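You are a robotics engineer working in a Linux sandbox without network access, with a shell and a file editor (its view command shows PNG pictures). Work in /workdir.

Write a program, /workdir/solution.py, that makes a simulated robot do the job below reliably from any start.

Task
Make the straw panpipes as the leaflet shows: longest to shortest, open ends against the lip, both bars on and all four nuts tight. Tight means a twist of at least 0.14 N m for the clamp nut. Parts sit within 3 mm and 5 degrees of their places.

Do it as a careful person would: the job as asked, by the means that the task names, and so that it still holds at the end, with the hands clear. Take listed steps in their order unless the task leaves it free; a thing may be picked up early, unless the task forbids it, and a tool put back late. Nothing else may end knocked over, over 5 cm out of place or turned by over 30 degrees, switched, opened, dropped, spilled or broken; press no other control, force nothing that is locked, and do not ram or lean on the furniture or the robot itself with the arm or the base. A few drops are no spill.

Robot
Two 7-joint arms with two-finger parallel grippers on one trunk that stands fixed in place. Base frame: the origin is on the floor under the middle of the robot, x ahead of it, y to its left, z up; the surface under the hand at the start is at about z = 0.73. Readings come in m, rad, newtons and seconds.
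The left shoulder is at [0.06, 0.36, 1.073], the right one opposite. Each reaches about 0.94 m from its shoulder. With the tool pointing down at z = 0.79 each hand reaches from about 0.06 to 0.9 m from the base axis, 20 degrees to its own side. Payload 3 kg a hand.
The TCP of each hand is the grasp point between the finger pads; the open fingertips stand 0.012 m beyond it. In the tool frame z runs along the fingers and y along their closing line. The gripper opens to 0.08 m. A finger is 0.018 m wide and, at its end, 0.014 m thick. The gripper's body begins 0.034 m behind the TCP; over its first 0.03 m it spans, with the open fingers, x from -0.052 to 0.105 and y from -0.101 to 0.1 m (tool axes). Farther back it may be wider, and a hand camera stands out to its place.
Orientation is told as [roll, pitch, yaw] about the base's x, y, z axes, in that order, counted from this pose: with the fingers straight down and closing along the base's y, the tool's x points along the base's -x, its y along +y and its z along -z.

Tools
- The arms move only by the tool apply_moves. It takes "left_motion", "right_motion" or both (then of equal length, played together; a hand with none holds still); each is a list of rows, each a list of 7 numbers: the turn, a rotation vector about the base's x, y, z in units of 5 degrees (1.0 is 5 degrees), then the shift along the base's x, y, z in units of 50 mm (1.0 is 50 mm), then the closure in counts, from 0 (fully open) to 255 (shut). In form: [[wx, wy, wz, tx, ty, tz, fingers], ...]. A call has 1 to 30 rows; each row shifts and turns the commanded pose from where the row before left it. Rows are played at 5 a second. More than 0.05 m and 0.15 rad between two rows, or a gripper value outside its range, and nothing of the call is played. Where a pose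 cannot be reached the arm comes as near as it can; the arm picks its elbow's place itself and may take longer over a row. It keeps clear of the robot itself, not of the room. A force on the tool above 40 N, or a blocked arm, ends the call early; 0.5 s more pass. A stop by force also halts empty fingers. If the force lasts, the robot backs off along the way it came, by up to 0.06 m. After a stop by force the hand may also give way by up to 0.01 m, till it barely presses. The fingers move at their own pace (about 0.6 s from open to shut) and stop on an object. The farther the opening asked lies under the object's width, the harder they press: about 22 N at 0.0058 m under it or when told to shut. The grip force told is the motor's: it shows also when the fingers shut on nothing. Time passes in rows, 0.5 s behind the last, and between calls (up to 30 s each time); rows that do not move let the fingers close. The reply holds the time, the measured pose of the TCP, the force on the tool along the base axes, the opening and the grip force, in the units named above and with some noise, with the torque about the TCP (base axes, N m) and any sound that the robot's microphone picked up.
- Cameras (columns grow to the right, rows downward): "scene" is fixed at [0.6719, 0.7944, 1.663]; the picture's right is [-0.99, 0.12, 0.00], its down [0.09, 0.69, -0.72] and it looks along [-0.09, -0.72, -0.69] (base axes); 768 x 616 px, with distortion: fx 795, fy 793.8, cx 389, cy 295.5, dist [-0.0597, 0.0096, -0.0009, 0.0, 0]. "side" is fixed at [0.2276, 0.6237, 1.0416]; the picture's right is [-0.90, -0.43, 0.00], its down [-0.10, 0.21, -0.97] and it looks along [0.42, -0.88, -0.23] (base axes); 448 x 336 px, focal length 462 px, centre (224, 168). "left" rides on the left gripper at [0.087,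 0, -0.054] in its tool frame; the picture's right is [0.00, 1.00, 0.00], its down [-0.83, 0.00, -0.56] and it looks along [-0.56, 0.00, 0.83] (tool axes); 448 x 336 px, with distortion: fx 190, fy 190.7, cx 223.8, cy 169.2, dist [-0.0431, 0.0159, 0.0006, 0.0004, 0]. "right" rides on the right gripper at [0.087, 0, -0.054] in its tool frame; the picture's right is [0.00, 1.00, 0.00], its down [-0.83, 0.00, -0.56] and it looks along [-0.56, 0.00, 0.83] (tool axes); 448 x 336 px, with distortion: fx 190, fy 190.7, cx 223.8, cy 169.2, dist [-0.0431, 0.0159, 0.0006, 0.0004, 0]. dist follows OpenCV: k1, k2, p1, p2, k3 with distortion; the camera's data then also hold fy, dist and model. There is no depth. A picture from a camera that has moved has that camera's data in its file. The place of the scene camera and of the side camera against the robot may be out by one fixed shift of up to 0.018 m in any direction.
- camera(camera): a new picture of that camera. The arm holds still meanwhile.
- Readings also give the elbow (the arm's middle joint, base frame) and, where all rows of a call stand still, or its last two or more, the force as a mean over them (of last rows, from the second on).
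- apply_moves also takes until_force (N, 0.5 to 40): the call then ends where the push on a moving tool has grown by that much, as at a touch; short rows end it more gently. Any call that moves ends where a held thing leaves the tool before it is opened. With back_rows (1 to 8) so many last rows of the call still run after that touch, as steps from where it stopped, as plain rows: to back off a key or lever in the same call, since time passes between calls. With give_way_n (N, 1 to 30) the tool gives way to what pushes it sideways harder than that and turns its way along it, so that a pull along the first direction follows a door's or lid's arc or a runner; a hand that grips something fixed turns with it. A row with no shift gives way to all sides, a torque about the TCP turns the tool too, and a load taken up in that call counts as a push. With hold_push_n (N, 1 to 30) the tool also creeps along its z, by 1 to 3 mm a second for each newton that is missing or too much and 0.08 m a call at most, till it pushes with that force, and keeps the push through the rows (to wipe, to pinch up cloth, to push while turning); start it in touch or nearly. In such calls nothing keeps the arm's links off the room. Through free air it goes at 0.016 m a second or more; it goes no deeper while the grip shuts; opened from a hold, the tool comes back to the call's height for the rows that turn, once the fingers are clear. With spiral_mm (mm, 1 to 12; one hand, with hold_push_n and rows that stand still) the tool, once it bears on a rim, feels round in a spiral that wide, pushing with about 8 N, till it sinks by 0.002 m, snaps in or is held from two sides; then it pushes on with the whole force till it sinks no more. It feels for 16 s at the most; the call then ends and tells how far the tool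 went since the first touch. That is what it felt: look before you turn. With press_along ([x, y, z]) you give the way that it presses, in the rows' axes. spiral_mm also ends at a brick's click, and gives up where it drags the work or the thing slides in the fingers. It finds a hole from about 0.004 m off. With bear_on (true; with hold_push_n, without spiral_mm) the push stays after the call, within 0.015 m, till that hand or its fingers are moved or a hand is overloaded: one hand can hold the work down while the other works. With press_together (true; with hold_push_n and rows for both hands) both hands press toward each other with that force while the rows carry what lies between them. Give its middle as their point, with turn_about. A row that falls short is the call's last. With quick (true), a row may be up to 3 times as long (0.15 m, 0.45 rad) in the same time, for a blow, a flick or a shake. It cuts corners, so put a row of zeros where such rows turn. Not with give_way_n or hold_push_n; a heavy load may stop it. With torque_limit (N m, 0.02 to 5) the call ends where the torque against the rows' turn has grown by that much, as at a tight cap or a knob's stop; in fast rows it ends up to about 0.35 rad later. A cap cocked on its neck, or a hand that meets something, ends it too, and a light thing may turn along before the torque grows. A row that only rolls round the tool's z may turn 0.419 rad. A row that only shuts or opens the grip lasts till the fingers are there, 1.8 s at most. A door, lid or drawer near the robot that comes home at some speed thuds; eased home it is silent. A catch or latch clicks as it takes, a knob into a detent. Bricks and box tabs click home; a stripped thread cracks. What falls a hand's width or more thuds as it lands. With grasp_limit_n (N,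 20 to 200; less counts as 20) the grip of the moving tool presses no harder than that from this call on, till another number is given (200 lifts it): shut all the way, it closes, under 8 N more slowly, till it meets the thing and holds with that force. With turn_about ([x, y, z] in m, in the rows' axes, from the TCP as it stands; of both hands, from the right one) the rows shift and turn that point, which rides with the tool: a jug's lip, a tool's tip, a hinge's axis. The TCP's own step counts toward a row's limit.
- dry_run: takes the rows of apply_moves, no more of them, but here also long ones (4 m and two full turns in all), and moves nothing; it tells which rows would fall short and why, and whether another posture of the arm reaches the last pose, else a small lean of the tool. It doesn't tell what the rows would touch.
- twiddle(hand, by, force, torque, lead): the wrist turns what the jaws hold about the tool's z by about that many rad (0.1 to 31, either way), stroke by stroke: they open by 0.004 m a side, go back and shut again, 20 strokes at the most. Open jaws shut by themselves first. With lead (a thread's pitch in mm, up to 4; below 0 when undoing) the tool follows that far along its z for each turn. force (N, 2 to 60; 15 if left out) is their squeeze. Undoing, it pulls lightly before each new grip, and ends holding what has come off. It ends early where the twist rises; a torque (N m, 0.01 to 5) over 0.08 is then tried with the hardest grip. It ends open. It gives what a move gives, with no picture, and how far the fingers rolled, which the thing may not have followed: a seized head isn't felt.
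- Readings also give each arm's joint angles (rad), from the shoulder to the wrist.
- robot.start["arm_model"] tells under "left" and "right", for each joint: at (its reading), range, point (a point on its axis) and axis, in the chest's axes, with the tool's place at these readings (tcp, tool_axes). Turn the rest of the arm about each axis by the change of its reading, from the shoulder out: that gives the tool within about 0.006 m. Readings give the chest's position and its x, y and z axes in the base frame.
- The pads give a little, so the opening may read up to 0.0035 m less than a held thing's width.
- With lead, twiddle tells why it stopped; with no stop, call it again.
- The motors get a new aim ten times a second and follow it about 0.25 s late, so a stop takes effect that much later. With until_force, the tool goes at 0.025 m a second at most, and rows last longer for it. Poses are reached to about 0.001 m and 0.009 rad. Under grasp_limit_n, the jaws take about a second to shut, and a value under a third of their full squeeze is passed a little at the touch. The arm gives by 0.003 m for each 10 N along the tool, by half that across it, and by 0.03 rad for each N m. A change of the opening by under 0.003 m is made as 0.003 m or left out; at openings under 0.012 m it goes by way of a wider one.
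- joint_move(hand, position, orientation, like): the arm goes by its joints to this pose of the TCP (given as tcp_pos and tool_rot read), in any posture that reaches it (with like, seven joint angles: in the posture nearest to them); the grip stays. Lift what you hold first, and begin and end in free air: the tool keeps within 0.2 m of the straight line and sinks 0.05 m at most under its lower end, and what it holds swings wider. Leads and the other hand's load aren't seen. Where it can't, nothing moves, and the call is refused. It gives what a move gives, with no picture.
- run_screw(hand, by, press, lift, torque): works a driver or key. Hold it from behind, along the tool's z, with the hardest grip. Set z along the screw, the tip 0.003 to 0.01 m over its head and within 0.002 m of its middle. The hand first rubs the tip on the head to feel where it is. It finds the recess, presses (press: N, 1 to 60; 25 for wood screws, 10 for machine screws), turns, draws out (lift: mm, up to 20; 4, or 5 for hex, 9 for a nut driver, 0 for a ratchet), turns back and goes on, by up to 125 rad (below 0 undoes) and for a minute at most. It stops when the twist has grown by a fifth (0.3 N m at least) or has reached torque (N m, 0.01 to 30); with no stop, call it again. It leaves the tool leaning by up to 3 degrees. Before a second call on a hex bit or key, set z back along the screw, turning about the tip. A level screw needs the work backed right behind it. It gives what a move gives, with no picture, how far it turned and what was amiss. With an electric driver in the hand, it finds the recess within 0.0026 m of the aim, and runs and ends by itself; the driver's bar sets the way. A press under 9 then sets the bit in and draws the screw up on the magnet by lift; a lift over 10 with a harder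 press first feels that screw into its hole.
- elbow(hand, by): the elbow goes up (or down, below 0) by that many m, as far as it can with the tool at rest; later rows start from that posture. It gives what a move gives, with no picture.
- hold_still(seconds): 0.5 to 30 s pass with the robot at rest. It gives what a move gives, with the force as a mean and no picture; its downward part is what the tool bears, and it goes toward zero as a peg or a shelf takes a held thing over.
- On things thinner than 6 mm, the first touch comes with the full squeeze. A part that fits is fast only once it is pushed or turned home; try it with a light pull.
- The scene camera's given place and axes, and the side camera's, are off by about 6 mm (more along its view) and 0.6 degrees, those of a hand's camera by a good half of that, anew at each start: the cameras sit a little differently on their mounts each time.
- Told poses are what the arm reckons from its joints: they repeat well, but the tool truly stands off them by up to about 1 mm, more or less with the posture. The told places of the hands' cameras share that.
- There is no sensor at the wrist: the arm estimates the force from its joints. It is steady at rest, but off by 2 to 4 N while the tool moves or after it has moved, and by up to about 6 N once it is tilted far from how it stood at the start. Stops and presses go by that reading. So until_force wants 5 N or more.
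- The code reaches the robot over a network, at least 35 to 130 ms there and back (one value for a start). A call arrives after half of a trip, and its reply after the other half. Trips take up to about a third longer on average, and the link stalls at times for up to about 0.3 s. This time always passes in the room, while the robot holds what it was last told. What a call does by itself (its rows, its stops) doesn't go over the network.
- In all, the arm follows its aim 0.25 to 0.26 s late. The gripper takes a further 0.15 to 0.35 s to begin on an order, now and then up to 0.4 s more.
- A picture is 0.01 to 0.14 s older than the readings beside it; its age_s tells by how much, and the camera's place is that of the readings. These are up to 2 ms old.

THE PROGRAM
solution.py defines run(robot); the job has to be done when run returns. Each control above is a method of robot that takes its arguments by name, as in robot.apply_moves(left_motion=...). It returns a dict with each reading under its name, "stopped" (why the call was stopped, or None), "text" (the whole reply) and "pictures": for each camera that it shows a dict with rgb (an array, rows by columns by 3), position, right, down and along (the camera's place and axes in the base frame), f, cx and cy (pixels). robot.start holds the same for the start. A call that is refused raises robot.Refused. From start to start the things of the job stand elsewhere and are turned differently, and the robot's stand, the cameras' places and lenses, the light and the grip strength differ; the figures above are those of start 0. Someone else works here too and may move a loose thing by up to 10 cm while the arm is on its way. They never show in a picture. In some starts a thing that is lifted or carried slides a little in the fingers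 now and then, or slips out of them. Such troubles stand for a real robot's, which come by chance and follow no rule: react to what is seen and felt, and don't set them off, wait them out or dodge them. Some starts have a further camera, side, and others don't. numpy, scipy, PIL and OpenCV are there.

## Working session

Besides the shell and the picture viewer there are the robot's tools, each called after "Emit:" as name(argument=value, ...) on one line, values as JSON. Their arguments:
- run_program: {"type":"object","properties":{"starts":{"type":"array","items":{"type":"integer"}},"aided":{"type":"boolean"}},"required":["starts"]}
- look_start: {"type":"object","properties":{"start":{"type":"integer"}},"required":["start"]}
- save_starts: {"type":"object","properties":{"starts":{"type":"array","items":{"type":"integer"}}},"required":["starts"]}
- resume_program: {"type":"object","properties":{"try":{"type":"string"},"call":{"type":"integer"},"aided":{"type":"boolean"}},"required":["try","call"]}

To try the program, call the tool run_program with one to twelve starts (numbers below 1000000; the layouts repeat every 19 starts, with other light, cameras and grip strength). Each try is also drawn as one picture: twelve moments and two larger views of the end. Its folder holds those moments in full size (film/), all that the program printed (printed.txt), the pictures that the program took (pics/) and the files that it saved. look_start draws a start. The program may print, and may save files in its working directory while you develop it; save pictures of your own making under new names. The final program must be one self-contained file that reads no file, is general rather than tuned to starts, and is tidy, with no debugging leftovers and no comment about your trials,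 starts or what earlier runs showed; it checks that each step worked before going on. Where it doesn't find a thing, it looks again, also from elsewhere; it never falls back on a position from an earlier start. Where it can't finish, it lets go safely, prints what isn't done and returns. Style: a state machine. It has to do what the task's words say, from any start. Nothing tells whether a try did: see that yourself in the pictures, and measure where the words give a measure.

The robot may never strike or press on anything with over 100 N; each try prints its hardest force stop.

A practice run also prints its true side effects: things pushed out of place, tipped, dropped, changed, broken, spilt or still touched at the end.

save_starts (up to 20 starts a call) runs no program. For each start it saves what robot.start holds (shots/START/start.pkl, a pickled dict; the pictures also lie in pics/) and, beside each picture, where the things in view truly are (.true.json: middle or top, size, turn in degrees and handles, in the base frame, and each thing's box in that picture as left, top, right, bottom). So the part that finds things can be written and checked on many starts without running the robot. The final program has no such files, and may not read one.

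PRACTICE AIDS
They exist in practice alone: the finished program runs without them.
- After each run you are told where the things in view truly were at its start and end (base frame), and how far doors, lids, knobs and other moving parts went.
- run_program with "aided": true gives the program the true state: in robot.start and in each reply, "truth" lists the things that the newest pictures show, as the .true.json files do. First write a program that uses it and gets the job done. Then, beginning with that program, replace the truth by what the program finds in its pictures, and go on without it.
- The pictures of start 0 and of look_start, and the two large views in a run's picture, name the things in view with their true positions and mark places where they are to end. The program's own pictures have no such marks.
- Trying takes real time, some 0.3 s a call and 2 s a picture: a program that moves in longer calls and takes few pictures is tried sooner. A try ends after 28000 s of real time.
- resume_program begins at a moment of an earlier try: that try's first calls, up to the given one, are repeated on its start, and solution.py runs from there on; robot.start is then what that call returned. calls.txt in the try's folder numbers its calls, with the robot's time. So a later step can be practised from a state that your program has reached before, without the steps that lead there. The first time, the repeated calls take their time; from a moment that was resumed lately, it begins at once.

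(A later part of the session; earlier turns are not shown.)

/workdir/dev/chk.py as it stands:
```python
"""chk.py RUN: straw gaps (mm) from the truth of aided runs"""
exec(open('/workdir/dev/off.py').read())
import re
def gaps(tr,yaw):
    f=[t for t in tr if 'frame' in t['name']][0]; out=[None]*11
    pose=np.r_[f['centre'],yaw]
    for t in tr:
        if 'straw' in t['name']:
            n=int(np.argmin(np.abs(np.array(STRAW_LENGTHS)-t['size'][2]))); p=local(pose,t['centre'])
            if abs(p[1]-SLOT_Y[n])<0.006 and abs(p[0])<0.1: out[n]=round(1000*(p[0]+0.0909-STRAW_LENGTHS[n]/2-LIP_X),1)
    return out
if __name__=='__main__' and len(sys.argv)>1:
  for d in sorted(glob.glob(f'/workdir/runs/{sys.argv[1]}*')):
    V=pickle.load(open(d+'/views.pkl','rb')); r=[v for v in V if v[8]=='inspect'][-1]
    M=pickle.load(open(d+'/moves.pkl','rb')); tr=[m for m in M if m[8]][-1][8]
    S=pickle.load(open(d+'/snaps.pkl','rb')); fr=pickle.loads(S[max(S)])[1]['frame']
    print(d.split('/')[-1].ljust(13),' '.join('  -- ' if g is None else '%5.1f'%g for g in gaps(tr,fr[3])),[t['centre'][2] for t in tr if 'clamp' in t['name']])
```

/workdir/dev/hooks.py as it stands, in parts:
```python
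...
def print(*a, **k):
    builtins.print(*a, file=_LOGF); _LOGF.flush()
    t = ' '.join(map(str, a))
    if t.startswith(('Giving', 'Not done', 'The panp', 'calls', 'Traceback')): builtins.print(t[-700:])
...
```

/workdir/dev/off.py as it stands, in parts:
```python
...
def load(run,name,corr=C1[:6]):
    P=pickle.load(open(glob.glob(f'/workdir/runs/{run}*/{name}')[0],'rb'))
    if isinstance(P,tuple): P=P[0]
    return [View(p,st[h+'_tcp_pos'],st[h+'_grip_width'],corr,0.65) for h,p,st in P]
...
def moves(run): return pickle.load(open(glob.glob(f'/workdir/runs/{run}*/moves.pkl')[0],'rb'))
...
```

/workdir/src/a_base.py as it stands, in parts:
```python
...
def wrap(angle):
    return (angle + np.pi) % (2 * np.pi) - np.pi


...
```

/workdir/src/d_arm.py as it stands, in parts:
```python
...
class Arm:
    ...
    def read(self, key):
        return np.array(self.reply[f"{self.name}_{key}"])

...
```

```bash
cd /workdir && for s in 103 13 12; do echo == $s; grep -v "^\[.*inspect\|measure_\|calibrate\|gaps\|seat_straw\|recover" runs/048_start$s/log.txt | cut -c1-110 | sed 's/ \[[-0-9].*//' | tr '\n' ';'; echo; done; python3 dev/chk.py 048
```

```text
== 103
[0 t=0] find_frame None None ;[21 t=27] draw_frame_in None right ;[28 t=38] fetch_straw 0 right;[39 t=58] lay_straw 0 right ;lay_straw: the straw is held the wrong way round;[47 t=76] fetch_straw 0 right;[79 t=128] lay_straw 0 left ;[94 t=156] fetch_straw 1 right;[104 t=177] lay_straw 1 left ;lay_straw: the straw is held the wrong way round;[113 t=199] fetch_straw 1 right;[130 t=228] lay_straw 1 right ;[144 t=251] fetch_straw 2 right;[170 t=294] lay_straw 2 right ;[184 t=316] fetch_straw 3 right;[194 t=339] lay_straw 3 left ;lay_straw: the left hand does not get to [ 0.662 -0.185  0.82 ];the left hand does not get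 to [ 0.391 -0.151  0.82 ];Not done: 8 straws, the white bar, the black bar, the rear left nut, the front left nut, the rear right nut, t;calls 228 t 372.9 cpu 29;
== 13
[0 t=0] find_frame None None ;[21 t=29] draw_frame_in None right ;[28 t=41] fetch_straw 0 right;fetch_straw: the red straw is nowhere within reach;[46 t=74] fetch_straw 0 right;[57 t=91] lay_straw 0 right ;[71 t=113] fetch_straw 1 right;[85 t=140] lay_straw 1 right ;lay_straw: the straw is held the wrong way round;[93 t=158] fetch_straw 1 right;[125 t=210] set_straw_aside 1 left ;[128 t=217] fetch_straw 1 left;[147 t=250] lay_straw 1 right ;[161 t=273] fetch_straw 2 right;[170 t=288] lay_straw 2 right ;[184 t=311] fetch_straw 3 right;[193 t=330] lay_straw 3 right ;lay_straw: the straw is held the wrong way round;[201 t=348] fetch_straw 3 right;[220 t=381] set_straw_aside 3 left ;[223 t=388] fetch_straw 3 left;[245 t=426] lay_straw 3 right ;[259 t=448] fetch_straw 4 right;[268 t=462] lay_straw 4 right ;[282 t=484] fetch_straw 5 right;[291 t=499] lay_straw 5 right ;[305 t=520] fetch_straw 6 right;[314 t=533] lay_straw 6 right ;[328 t=554] fetch_straw 7 right;   STOP 336 stopped in row 4 (right hand): the force on the tool changed by as much as was asked; the commande;[338 t=574] lay_straw 7 right ;lay_straw: the straw is held the wrong way round;[346 t=592] fetch_straw 7 right;[365 t=626] set_straw_aside 7 left ;[368 t=633] fetch_straw 7 left;[390 t=672] lay_straw 7 right ;[404 t=694] fetch_straw 8 right;[414 t=711] lay_straw 8 right ;[428 t=733] fetch_straw 9 right;[438 t=749] lay_straw 9 right ;[452 t=771] fetch_straw 10 right;fetch_straw: the green straw is nowhere within reach;[470 t=806] fetch_straw 10 right;[482 t=824] lay_straw 10 right ;[496 t=845] fetch_bar white right;[507 t=864] set_bar_aside white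 right ;[513 t=875] fetch_bar white right;[524 t=895] lay_bar white right ;[534 t=909] fetch_bar black right;lay_bar: forced;[551 t=939] fetch_bar black right;   STOP 560 stopped in row 3 (right hand): the force on the tool changed by as much as was asked; the commande;fetch_bar: something is in the way of the fingers;[563 t=959] fetch_bar black right;[574 t=978] lay_bar black right ;   STOP 575 stopped in row 4 (right hand): the held thing left the tool; the commanded pose is now the measure;lay_bar: the right hand was stopped: stopped in row 4 (right hand): the held thing left the tool; the commande;[578 t=984] fetch_bar black right;   STOP 589 stopped in row 4 (right hand): the held thing left the tool; the commanded pose is now the measure;fetch_bar: the right hand was stopped: stopped in row 4 (right hand): the held thing left the tool; the comman;[593 t=1008] fetch_bar black right;[604 t=1028] lay_bar black right ;[619 t=1052] fetch_nut 0 right;Not done: the rear left nut, the front left nut, the rear right nut, the front right nut.;calls 619 t 1051.6 cpu 98;
== 12
[0 t=0] find_frame None None ;[21 t=27] draw_frame_in None right ;[28 t=39] fetch_straw 0 right;[39 t=59] lay_straw 0 right ;lay_straw: the straw is held the wrong way round;[47 t=77] fetch_straw 0 right;[79 t=130] lay_straw 0 left ;[94 t=159] fetch_straw 1 right;[104 t=180] lay_straw 1 left ;lay_straw: the straw is held the wrong way round;[113 t=202] fetch_straw 1 right;[130 t=232] lay_straw 1 right ;[144 t=256] fetch_straw 2 right;[153 t=271] lay_straw 2 right ;[167 t=293] fetch_straw 3 right;[177 t=315] lay_straw 3 left ;lay_straw: the left hand does not get to [ 0.665 -0.122  0.82 ];[188 t=338] fetch_straw 3 right;[206 t=370] lay_straw 3 right ;[220 t=394] fetch_straw 4 right;[229 t=409] lay_straw 4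 right ;[243 t=430] fetch_straw 5 right;[252 t=444] lay_straw 5 right ;[266 t=467] fetch_straw 6 right;[276 t=482] lay_straw 6 right ;[290 t=504] fetch_straw 7 right;[303 t=540] lay_straw 7 right ;lay_straw: the straw is held the wrong way round;[311 t=558] fetch_straw 7 right;[330 t=590] set_straw_aside 7 left ;set_straw_aside: the left hand does not get to [ 0.339 -0.13   0.82 ];[341 t=609] fetch_straw 7 right;[360 t=643] set_straw_aside 7 left ;[363 t=650] fetch_straw 7 left;[383 t=686] lay_straw 7 right ;[397 t=708] fetch_straw 8 right;[407 t=724] lay_straw 8 right ;[421 t=747] fetch_straw 9 right;[431 t=763] lay_straw 9 right ;[445 t=785] fetch_straw 10 right;[455 t=804] lay_straw 10 right ;lay_straw: the straw is held the wrong way round;[463 t=822] fetch_straw 10 right;[482 t=854] set_straw_aside 10 left ;[485 t=862] fetch_straw 10 left;[506 t=902] lay_straw 10 right ;[520 t=925] fetch_bar white right;[531 t=943] set_bar_aside white right ;[537 t=954] fetch_bar white right;[548 t=973] lay_bar white right ;[561 t=991] fetch_bar black right;lay_bar: forced;[578 t=1022] fetch_bar black right;[589 t=1040] lay_bar black right ;[598 t=1054] fetch_nut 0 right;Not done: the rear left nut, the front left nut, the rear right nut, the front right nut.;calls 598 t 1054.0 cpu 79;
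048_start103   -0.8  -0.8  -0.4   --    --    --    --    --    --    --    --  [0.748, 0.748, 0.743, 0.743]
048_start12    -0.1  -0.3  -0.9  -0.1  -0.2  -0.4  -0.6  -0.2  -0.4  -0.6  -0.2 [0.759, 0.759, 0.74, 0.743]
048_start13    -1.0  -1.0  -0.5  -0.4  -0.4  -0.4  -0.4  -0.9  -0.8  -0.8  -0.3 [0.759, 0.759, 0.738, 0.743]
```

```bash
cd /workdir && python3 - <<'E'
exec(open('/workdir/dev/off.py').read())
for run,a,b in (('048_start103',186,203),('048_start12',170,188),('048_start12',320,338)):
    for c,st,n,p,o,r,stp,rows,tr in moves(run):
        if a<=c<=b: print(c,st,n[0],p.round(3),'err',((r['tcp_pos']-p[:3])*1000).round(1),(wrap(np.array(r['tool_rot'])-[0,p[3],p[4]])*1000).round(),np.round(r['joint angles'],2),stp or '')
    print()
s=pickle.load(open('/workdir/shots/0/start.pkl','rb'))
print(s['arm_model']['left']['range'])
E
sed -n '/^\[534/,$p' runs/048_start13/log.txt | cut -c1-200
```

```text
186 fetch_straw l [ 0.665  0.282  0.915 -0.087 -3.146] err [-0.4  1.5  0.5] [ 0.  0. -2.] [ 2.22 -0.96 -1.87  1.84 -0.96  1.24 -2.46] 
188 fetch_straw l [ 0.656  0.204  0.821 -0.087 -3.139] err [-0.2 -0.1 -0.6] [0. 0. 4.] [ 2.44 -1.08 -2.03  1.81 -1.06  1.12 -2.29] 
190 fetch_straw l [ 0.662  0.205  0.82  -0.082 -3.142] err [0.1 0.4 0.6] [ 3.  2. -4.] [ 2.45 -1.09 -2.03  1.79 -1.07  1.12 -2.31] 
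191 fetch_straw l [ 0.662  0.205  0.773 -0.082 -3.142] err [ 0.4 -0.2 -0.3] [ 3.  2. -4.] [ 2.49 -1.16 -2.1   1.76 -1.13  1.06 -2.29] 
192 fetch_straw l [ 0.662  0.205  0.758 -0.082 -3.142] err [0.2 0.1 0.1] [4. 0. 5.] [ 2.5  -1.18 -2.12  1.75 -1.15  1.05 -2.28] 
193 fetch_straw l [ 0.662  0.205  0.758 -0.082 -3.138] err [0.1 0.  0. ] [4. 0. 1.] [ 2.5  -1.18 -2.12  1.75 -1.15  1.05 -2.28] 
194 fetch_straw l [ 0.662  0.205  0.82  -0.082 -3.138] err [-0.5  0.3 -0.3] [4. 0. 1.] [ 2.45 -1.09 -2.03  1.79 -1.06  1.11 -2.3 ] 
195 lay_straw l [ 0.662 -0.185  0.82  -0.087  0.001] err [ -0.  142.6  -0.1] [    2.     0. -1146.] [ 2.86 -1.7  -1.57  1.43 -1.7   1.47 -0.  ] 
196 lay_straw l [ 0.662 -0.185  0.82  -0.087  0.001] err [ -1.  141.5  -0.1] [    2.     0. -1130.] [ 2.86 -1.72 -1.54  1.43 -1.73  1.49  0.02] 
197 lay_straw l [ 0.662 -0.185  0.82  -0.087  0.001] err [ -0.8 141.7  -0.2] [    2.     0. -1130.] [ 2.86 -1.72 -1.54  1.43 -1.73  1.49  0.01] 
198 recover l [ 0.391 -0.151  0.82   0.    -1.227] err [115.1  47.7  -0.3] [ -4. -42.  44.] [ 2.86 -1.72 -1.58  1.77 -1.73  1.56  0.3 ] 
199 recover l [ 0.391 -0.151  0.82   0.    -1.227] err [110.   46.9   0.2] [ -4. -43.  40.] [ 2.86 -1.72 -1.58  1.78 -1.73  1.55  0.31] 
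200 recover l [ 0.391 -0.151  0.82   0.    -1.227] err [105.9  45.8   0.2] [ -4. -43.  42.] [ 2.86 -1.72 -1.58  1.79 -1.73  1.55  0.32] 
201 recover l [ 0.391 -0.151  0.82   0.    -1.227] err [102.   45.1   1.5] [  2. -40.  47.] [ 2.86 -1.71 -1.58  1.8  -1.73  1.56  0.34] 
202 recover l [ 0.391 -0.151  0.82   0.    -1.227] err [97.1 44.5  1.3] [  2. -40.  47.] [ 2.86 -1.71 -1.58  1.82 -1.72  1.56  0.35] 
203 recover l [ 0.391 -0.151  0.82   0.    -1.227] err [93.2 43.7  2.6] [ -4. -35.  52.] [ 2.86 -1.71 -1.58  1.82 -1.72  1.56  0.36] 

171 fetch_straw l [ 0.655  0.253  0.82   0.    -3.138] err [-0.4 -0.3  0.3] [-4.  2.  2.] [ 2.3  -1.06 -2.    1.92 -1.18  1.04 -2.28] 
173 fetch_straw l [ 0.661  0.253  0.82  -0.001 -3.141] err [ 0.5  0.4 -0.2] [-2.  1. -0.] [ 2.31 -1.08 -2.01  1.89 -1.18  1.04 -2.3 ] 
174 fetch_straw l [ 0.661  0.253  0.772 -0.001 -3.141] err [0.6 0.4 0.1] [-2.  1. -2.] [ 2.37 -1.13 -2.1   1.86 -1.23  0.98 -2.28] 
175 fetch_straw l [ 0.661  0.253  0.757 -0.001 -3.141] err [0.3 0.4 0.3] [-2.  1. -2.] [ 2.38 -1.16 -2.12  1.85 -1.25  0.97 -2.28] 
176 fetch_straw l [ 0.661  0.254  0.757 -0.001 -3.143] err [-0.3 -0.1 -0.9] [-2.  1. -1.] [ 2.38 -1.16 -2.12  1.84 -1.25  0.97 -2.28] 
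177 fetch_straw l [ 0.661  0.254  0.82  -0.001 -3.143] err [-0.1 -0.2  0.2] [-2.  1. -1.] [ 2.31 -1.07 -2.01  1.89 -1.17  1.04 -2.3 ] 
178 lay_straw l [ 0.665 -0.122  0.82   0.     0.008] err [ -1.5 100.5   0.3] [   2.   -5. -835.] [ 2.86 -1.7  -1.55  1.41 -1.7   1.57  0.3 ] 
179 lay_straw l [ 0.665 -0.122  0.82   0.     0.008] err [ -1.3 100.8   0.3] [   0.   -5. -827.] [ 2.85 -1.7  -1.55  1.41 -1.7   1.57  0.3 ] 
180 lay_straw l [ 0.665 -0.122  0.82   0.     0.008] err [ -1.3 100.8   0.4] [   1.   -6. -816.] [ 2.85 -1.7  -1.55  1.41 -1.7   1.57  0.31] 
181 recover l [ 0.394 -0.09   0.82   0.    -1.223] err [ 0.6  0.1 -0.6] [-5.  6.  8.] [ 2.82 -1.45 -1.73  2.05 -1.53  1.38  0.51] 
182 recover l [ 0.394 -0.09   0.747  0.    -1.223] err [ 0.2  0.4 -0.2] [-5.  3.  2.] [ 2.86 -1.52 -1.85  2.01 -1.64  1.3   0.51] 
183 recover l [ 0.394 -0.09   0.747  0.    -1.221] err [ 0.2  0.1 -0.1] [-5.  3.  0.] [ 2.86 -1.52 -1.85  2.01 -1.64  1.3   0.51] 
184 recover l [ 0.394 -0.09   0.82   0.    -1.221] err [ 0.6 -0.4  0.3] [-3.  3.  0.] [ 2.82 -1.45 -1.72  2.06 -1.53  1.38  0.5 ] 
185 inspect l [0.42 0.52 0.98 0.   0.  ] err [0.  0.8 1. ] [0. 5. 0.] [ 1.02 -1.4  -1.26  2.56 -1.22  1.6   0.46] 
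186 inspect l [0.42 0.52 0.98 0.   0.  ] err [ 0.2  0.4 -0.4] [0. 5. 0.] [ 1.02 -1.4  -1.26  2.56 -1.22  1.59  0.46] 
187 inspect r [ 0.704 -0.169  0.881  0.175  0.008] err [-0.4  0.1 -0.1] [ 8.  3. -1.] [ 0.7   0.77 -0.55  1.52  0.46  1.16  0.01] 

320 fetch_straw r [ 0.42 -0.52  0.98  0.    0.  ] err [-0.3 -0.8 -0.1] [ 0. -4.  4.] [ 0.41 -0.48 -0.85  2.66 -0.48  0.87 -0.07] 
321 fetch_straw l [ 0.33  -0.052  0.914  0.    -1.918] err [-0.7  1.2 -0.1] [0. 7. 1.] [ 2.67 -1.17 -1.57  2.31 -1.26  1.32 -0.12] 
323 fetch_straw l [ 0.397 -0.069  0.82   0.    -1.921] err [ 0.5  0.6 -0.5] [ 0.  7. -4.] [ 2.8  -1.26 -1.81  2.12 -1.42  1.22 -0.22] 
324 fetch_straw l [ 0.397 -0.069  0.82   0.    -1.921] err [-0.1 -0.4  0.5] [ 1.  7. -2.] [ 2.8  -1.26 -1.81  2.12 -1.42  1.22 -0.22] 
326 fetch_straw l [ 0.4   -0.072  0.82   0.006 -1.923] err [ 0.1  0.5 -0.4] [-4.  4.  7.] [ 2.81 -1.26 -1.81  2.1  -1.41  1.22 -0.22] 
327 fetch_straw l [ 0.4   -0.072  0.759  0.006 -1.923] err [ 0.2  0.4 -0.2] [-3.  4. -2.] [ 2.86 -1.34 -1.92  2.05 -1.52  1.16 -0.21] 
328 fetch_straw l [ 0.4   -0.072  0.744  0.006 -1.923] err [0.1 0.1 0. ] [-3.  4. -2.] [ 2.86 -1.39 -1.93  2.04 -1.57  1.18 -0.2 ] 
329 fetch_straw l [ 0.4   -0.072  0.744  0.006 -1.924] err [0. 0. 0.] [-3.  4. -1.] [ 2.86 -1.39 -1.93  2.04 -1.56  1.18 -0.2 ] 
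330 fetch_straw l [ 0.4   -0.072  0.82   0.006 -1.924] err [-0.2 -0.5  0.5] [-3.  4. -1.] [ 2.8  -1.3  -1.79  2.1  -1.44  1.26 -0.22] 
331 set_straw_aside l [ 0.339 -0.13   0.82   0.    -0.873] err [19.7 19.7  0.2] [  -2.    1. -328.] [ 2.86 -1.73 -1.6   2.08 -1.72  1.62  0.59] 
332 set_straw_aside l [ 0.339 -0.13   0.82   0.    -0.873] err [19.3 19.4 -0.2] [  -4.    4. -319.] [ 2.86 -1.73 -1.6   2.08 -1.72  1.62  0.6 ] 
333 set_straw_aside l [ 0.339 -0.13   0.82   0.    -0.873] err [19.4 19.4 -0.2] [  -4.    3. -310.] [ 2.86 -1.73 -1.6   2.08 -1.72  1.62  0.61] 
334 recover l [ 0.394 -0.09   0.82   0.    -1.223] err [-0.8 -0.2  0.3] [ 0. -3. -2.] [ 2.8  -1.59 -1.66  2.06 -1.63  1.49  0.5 ] 
335 recover l [ 0.394 -0.09   0.747  0.    -1.223] err [-0.9  0.2 -0.7] [-1. -3. -4.] [ 2.86 -1.52 -1.86  2.02 -1.65  1.29  0.51] 
336 recover l [ 0.393 -0.09   0.747  0.    -1.226] err [ 0.   0.1 -0.2] [-1. -3.  1.] [ 2.86 -1.52 -1.86  2.02 -1.65  1.29  0.51] 
337 recover l [ 0.393 -0.09   0.82   0.    -1.226] err [ 0.   0.5 -0.1] [ 0. -5.  1.] [ 2.82 -1.45 -1.73  2.07 -1.54  1.37  0.5 ] 
338 inspect l [0.42 0.52 0.98 0.   0.  ] err [-0.3  0.3  0.5] [2. 0. 0.] [ 1.01 -1.4  -1.26  2.56 -1.22  1.6   0.47] 

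[[-2.86234, 2.86234], [-1.72788, 1.72788], [-2.86234, 2.86234], [0.10472, 3.03687], [-2.86234, 2.86234], [-0.57596, 3.12414], [-3.64774, 2.07694]]
[534 t=909] fetch_bar black right [592.5, -320.1, 736.0, -1.3]
     gaps [-0.5, -0.5, -0.4, -0.4, -0.5, -0.5, -0.5, -0.3, -0.3, -0.4, -0.3]
     540 measure_bar [569.3, -475.3, 754.2, 1567.2, -6.5]
lay_bar: forced
[545 t=927] recover black right 
[549 t=936] inspect black right 
[551 t=939] fetch_bar black right [592.8, -320.1, 736.0, -0.6]
     gaps [-0.5, -0.5, -0.4, -0.4, -0.5, -0.5, -0.5, -0.3, -0.3, -0.4, -0.3]
     557 measure_bar [371.1, -302.9, 739.7, 1223.6, -4.8]
   STOP 560 stopped in row 3 (right hand): the force on the tool changed by as much as was asked; the commanded pose now l
fetch_bar: something is in the way of the fingers
[560 t=954] recover black right 
[561 t=956] inspect black right 
[563 t=959] fetch_bar black right [592.4, -320.5, 736.0, -0.2]
     gaps [-0.5, -0.5, -0.4, -0.4, -0.5, -0.5, -0.5, -0.3, -0.3, -0.4, -0.3]
     569 measure_bar [374.7, -368.0, 739.0, 1264.1, -1.7]
[574 t=978] lay_bar black right 
   STOP 575 stopped in row 4 (right hand): the held thing left the tool; the commanded pose is now the measured one
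lay_bar: the right hand was stopped: stopped in row 4 (right hand): the held thing left the tool; the commanded pose is now the measured one
[575 t=980] recover black right 
[576 t=981] inspect black right 
[578 t=984] fetch_bar black right [592.4, -320.2, 736.0, 0.1]
     gaps [-0.5, -0.5, -0.4, -0.4, -0.5, -0.5, -0.5, -0.3, -0.3, -0.4, -0.3]
     584 measure_bar [453.0, -401.7, 739.0, 1390.5, 0.5]
   STOP 589 stopped in row 4 (right hand): the held thing left the tool; the commanded pose is now the measured one
fetch_bar: the right hand was stopped: stopped in row 4 (right hand): the held thing left the tool; the commanded pose is now the measured one
[589 t=1003] recover black right 
[591 t=1006] inspect black right 
[593 t=1008] fetch_bar black right [592.4, -320.3, 736.0, -0.4]
     gaps [-0.5, -0.5, -0.4, -0.4, -0.5, -0.5, -0.5, -0.3, -0.3, -0.4, -0.3]
     599 measure_bar [453.5, -403.2, 738.8, 1393.1, 1.8]
[604 t=1028] lay_bar black right 
     606 measure_held_bar [678.4, -468.3, 814.5, 1243.2, 5.2]
     613 measure_held_bar [667.0, -467.3, 766.2, 1242.1, -1.7]
[614 t=1041] inspect black right 
[619 t=1052] fetch_nut 0 right [592.7, -320.2, 736.0, -1.0]
     gaps [-0.5, -0.5, -0.4, -0.4, -0.5, -0.5, -0.5, -0.3, -0.3, -0.4, -0.3]
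Not done: the rear left nut, the front left nut, the rear right nut, the front right nut.
calls 619 t 1051.6 cpu 98
```

```bash
cd /workdir; ls; wc -l src/*.py; cat src/d_arm.py
```

```text
dev
pics
runs
shots
solution.py
src
start0
  427 src/a_base.py
  363 src/b_parts.py
  214 src/d_arm.py
  796 src/e_job.py
 1800 total


# ---------------------------------------------------------------------------------------------- an arm
# A pose of the hand is five numbers: the TCP, the pitch and the yaw. The yaw counts on past a half turn.

def raised(pose, height):
    return pose + np.r_[0, 0, height, 0, 0]


def above(pose):
    return raised(pose, max(TRAVEL_Z - pose[2], 0))


def carried(rod, before, after):
    """Where a straw or bar is once the hand that holds it has gone from one pose to another."""
    turn = tool_axes(*after[3:]) @ tool_axes(*before[3:]).T
    axis = turn @ direction(*rod[3:])
    return np.r_[after[:3] + turn @ (rod[:3] - before[:3]), bearing(axis), np.arcsin(axis[2])]


def pose_to_bring(rod, pose, goal):
    """The pose of the hand that brings a straw or bar, held as rod at pose, to a goal."""
    turned = pose + np.r_[0, 0, 0, rod[4] - goal[4], wrap(goal[3] - rod[3])]
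    return turned + np.r_[goal[:3] - carried(rod, pose, turned)[:3], 0, 0]


def upright_pitch(nut, pose):
    """The pitch at which a nut that is gripped in a pose comes nearest to standing on its collar."""
    axis = nut_axis(nut)
    if abs(axis @ direction(pose[4] + np.pi / 2)) > 0.6:  # gripped by its faces, it cannot be tipped
        return pose[3] + np.pi
    return pose[3] - np.arctan2(axis @ direction(pose[4]), axis[2])


class Arm:
    """One arm: what it was last told, what it last read, and its camera."""

    PLAY = np.array([0.003, 0.003, 0.003, 0.0, 0.012])

    def __init__(self, robot, name):
        self.robot, self.name, self.reply = robot, name, robot.start
        self.side = 1 if name == "left" else -1
        self.shoulder = np.add(robot.start["chest position"], robot.start["arm_model"][name]["point"][0])
        self.opening, self.pose = OPEN, np.zeros(5)
        self.correction, self.wood, self.cast, self.calibrated = np.zeros(6), 0.6, np.ones(3), False
        self._aim_where_it_is()

    def read(self, key):
        return np.array(self.reply[f"{self.name}_{key}"])

    @property
    def tcp(self):
        return self.read("tcp_pos")

    @property
    def now(self):
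        """The pose as it is measured."""
        _, pitch, yaw = self.read("tool_rot")
        return np.r_[self.tcp, pitch, self.pose[4] + wrap(yaw - self.pose[4])]

    @property
    def holds_something(self):
        return self.opening == SHUT and self.read("grip_width") > 0.005

    @property
    def is_tangled(self):
        """Whether the shoulder has swung round to its far side, where it soon meets its limit."""
        return abs(self.read("joint angles")[0]) > 1.6

    def untangle(self):
        """Goes back to a posture like the first one; the hand must be in free air."""
        try:
            self.reply = self.robot.joint_move(hand=self.name, position=self.tcp.tolist(),
                                               orientation=self.read("tool_rot").tolist(),
                                               like=list(self.robot.start[f"{self.name}_joint angles"]))
        except self.robot.Refused as refusal:
            print(f"The {self.name} arm keeps its posture: {refusal}")
        self._aim_where_it_is()

    def _aim_where_it_is(self):
        roll, pitch, yaw = self.read("tool_rot")
        self.axes = Rotation.from_euler("xyz", [roll, pitch, yaw]).as_matrix() @ TOOL_DOWN
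        self.pose = np.r_[self.tcp, pitch, 0.0]
        self.pose[4] = self.middle_yaw(self.tcp) + wrap(yaw - self.middle_yaw(self.tcp))

    def _trim(self):
        """Sees to it that the next move makes up for most of what the hand has landed off its goal."""
        miss = np.clip(self.now - self.pose, -self.PLAY, self.PLAY)
        self.pose = self.pose + 0.7 * miss
        self.axes = spin(0.7 * miss[4]) @ self.axes

    def heading(self, point):
        return bearing(point[:3] - self.shoulder)

    def middle_yaw(self, point):
        """The yaw that has the last joint in the middle of its range."""
        return self.heading(point) - self.side * 45 * DEG

    def wound(self, pose):
        """The same pose, with that count of its yaw which suits the last joint."""
        return np.r_[pose[:4], self.middle_yaw(pose) + wrap(pose[4] - self.middle_yaw(pose))]

    def overstretch(self, pose):
        """How much too far from the shoulder a pose is; below 0 if it is too near."""
        fingers = tool_axes(*pose[3:])[:, 2]
        flange = pose[:3] - WRIST_BACK * fingers - self.shoulder
        wrist = np.linalg.norm(flange - WRIST_ASIDE * unit(flange - fingers * (flange @ fingers)))
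        return wrist - np.clip(wrist, ARM_FOLDED, ARM_LENGTH)

    def reaches(self, pose):
        return not self.overstretch(pose) and abs(wrap(pose[4] - self.middle_yaw(pose))) < 150 * DEG

    def within_reach(self, pose):
        """The pose, moved toward the shoulder or away from it as far as need be."""
        pose = self.wound(pose)
        for _ in range(60):
            excess = self.overstretch(pose)
            if not excess:
                break
            pose[:3] -= np.copysign(0.01, excess) * direction(self.heading(pose))
        return pose

    def beside(self, pose, distance):
        """The pose, shifted along the fingers' closing line: toward the shoulder, unless that is out of reach."""
        across = np.r_[distance * direction(pose[4] + np.pi / 2), 0, 0]
        poses = sorted((pose + across, pose - across), key=lambda side: np.linalg.norm(side[:3] - self.shoulder))
        return next((side for side in poses if self.reaches(side)), self.within_reach(poses[0]))

    def follow(self, waypoints, step=0.045, settle=1, **options):
        """Goes through poses on straight lines. Tells whether it got through without a stop."""
        poses, start = [], self.pose
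        for goal in waypoints:
            change = goal - start
            only_rolls = not change[:4].any() and start[3] == 0
            count = max(np.linalg.norm(change[:3]) / step, np.linalg.norm(change[3:]) / (0.4 if only_rolls else 0.135))
            poses += list(start + np.outer(np.linspace(0, 1, int(np.ceil(count)) + 1)[1:], change))
            start = goal
        poses += [start] * (settle if poses else 1)
        closure = 255 * (1 - self.opening / OPEN)
        for first in range(0, len(poses), 30):
            rows = []
            for pose in poses[first:first + 30]:
                axes = tool_axes(*pose[3:])
                turn = Rotation.from_matrix(axes @ self.axes.T).as_rotvec()
                rows.append(np.r_[turn / (5 * DEG), (pose[:3] - self.pose[:3]) / 0.05, closure].round(6).tolist())
                self.pose, self.axes = pose.copy(), axes
            try:
                self.reply = self.robot.apply_moves(**{f"{self.name}_motion": rows}, **options)
            except self.robot.Refused as refusal:
                self._aim_where_it_is()
                raise Hitch(f"a move of the {self.name} hand was refused: {refusal}") from None
            if self.reply["stopped"]:
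                self._aim_where_it_is()
                return False
        return True

    def push(self, *waypoints, **options):
        """A move in touch with something: the hand need not get to the end, but must not be stopped."""
        if not self.follow(waypoints, **options):
            raise Hitch(f"the {self.name} hand was stopped: {self.reply['stopped']}")

    def go(self, *waypoints, **options):
        """A move through free air."""
        for _ in range(3):
            self.push(*waypoints, **options)
            if np.linalg.norm(self.tcp - self.pose[:3]) < 0.004:
                return self._trim()
            self._aim_where_it_is()
            waypoints = waypoints[-1:]
        raise Hitch(f"the {self.name} hand does not get to {np.round(waypoints[-1][:3], 3)}")

    def feel(self, goal):
        """A slow move among things, which ends at a touch. Tells whether it got to the goal."""
        arrived = self.follow([goal], step=0.005, until_force=9)
        if arrived:
            self._trim()
        return arrived

    def creep(self, goal):
        if not self.feel(goal):
            raise Hitch(f"something is in the way of the {self.name} hand")

    def home_in(self, goal):
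        """Creeps to a pose over and over, till the hand is there as nearly as its joints allow."""
        for _ in range(5):
            self.creep(goal)
            if (np.abs(self.now - goal)[[0, 1, 4]] < [0.0005, 0.0005, 0.002]).all():
                break

    def rise(self):
        """Goes straight up, out of the way of all that lies on the table."""
        if self.pose[2] < TRAVEL_Z - 0.005:
            self.push(raised(self.pose, TRAVEL_Z - self.pose[2]), step=0.015, settle=0)

    def turn(self, angle):
        """Turns the hand about the vertical through its TCP."""
        self.push(self.pose + [0, 0, 0, 0, angle], settle=0)

    def grip(self, opening, **options):
        self.opening = opening
        self.push(**options)

    def twist(self, angle):
        """Turns the hand a little, and gives the torque about the vertical on it afterwards."""
        self.turn(angle)
        return self.read("torque")[2]

    def look(self):
        picture = self.robot.camera(camera=self.name)["pictures"][self.name]
        return View(picture, self.tcp, float(self.read("grip_width")), self.correction, self.wood, self.cast)

    def pose_to_see(self, target, distance, pitch, yaw):
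        axes = tool_axes(pitch, yaw)
        return self.wound(np.r_[target - axes @ (distance * CAMERA_AXES[:, 2] + CAMERA_PLACE), pitch, yaw])
```

```bash
cd /workdir; cat dev/build.py; cat dev/sub.py; ls dev; ls -d runs/* 2>/dev/null | tail -20
```

```text
"""build.py final | build.py [stop=state[:part]] [resume=RUN:CALL] [log=a,b]"""
import sys,glob
src=''.join(open(f).read() for f in sorted(glob.glob('/workdir/src/*.py')))
if sys.argv[1:]!=['final']:
    o=dict(a.split('=') for a in sys.argv[1:]); stop={}
    for s in filter(None,o.get('stop','').split(',')):
        n,_,p=s.partition(':'); stop[n]=None if not p else (int(p) if p.isdigit() else p)
    res=None
    if 'resume' in o:
        res=[]
        for x in o['resume'].split(','):
            r,c=x.split(':'); d=glob.glob(f'/workdir/runs/{r}*')[0]
            t=[float(l.split()[1]) for l in open(d+'/calls.txt') if l.split()[0]==c][0]
            res.append((d+'/snaps.pkl',int(c),t))
        print(res)
    log=o.get('log','calibrate,measure_straw,measure_held_straw,measure_bar,measure_held_bar,measure_nut').split(',')
    src+=f'\n\nSTOP_AT={stop!r}\nRESUME={res!r}\nLOG={[l for l in log if l]!r}\n'+open('/workdir/dev/hooks.py').read()
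compile(src,'solution.py','exec'); open('/workdir/solution.py','w').write(src); print(len(src.split('\n')),'lines')
def sub(f,a,b,n=1):
    s=open(f).read(); assert s.count(a)>=1,(f,a); assert n==0 or s.count(a)==n,(f,a,s.count(a)); open(f,'w').write(s.replace(a,b))
def between(f,a,b,new):
    "replace from the start of a up to (not including) b"
    s=open(f).read(); assert s.count(a)==1,(a,s.count(a)); i=s.index(a); j=s.index(b,i+len(a)) if b else len(s); open(f,'w').write(s[:i]+new+s[j:])
A,B,D,E=['/workdir/src/'+x for x in ('a_base.py','b_parts.py','d_arm.py','e_job.py')]
ang.py
build.py
c0.npy
c1.npy
chk.py
col.py
col2.py
col3.py
col4.py
col5.py
crop.py
ex.py
ex2.py
exp_stroke.py
exp_stroke2.py
exp_tight.py
final_v1.py
geo.py
gt.py
hooks.py
mont.py
off.py
plug.py
plug2.py
plug3.py
plug4.py
pr.sh
raw.py
reach.py
seats.py
sub.py
sum.py
tt.py
tw.py
runs/045_start100
runs/045_start101
runs/045_start102
runs/045_start103
runs/045_start104
runs/045_start105
runs/045_start106
runs/045_start107
runs/045_start108
runs/045_start109
runs/045_start110
runs/045_start111
runs/046_start103
runs/046_start13
runs/046_start44
runs/047_start103
runs/047_start13
runs/048_start103
runs/048_start12
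runs/048_start13
```

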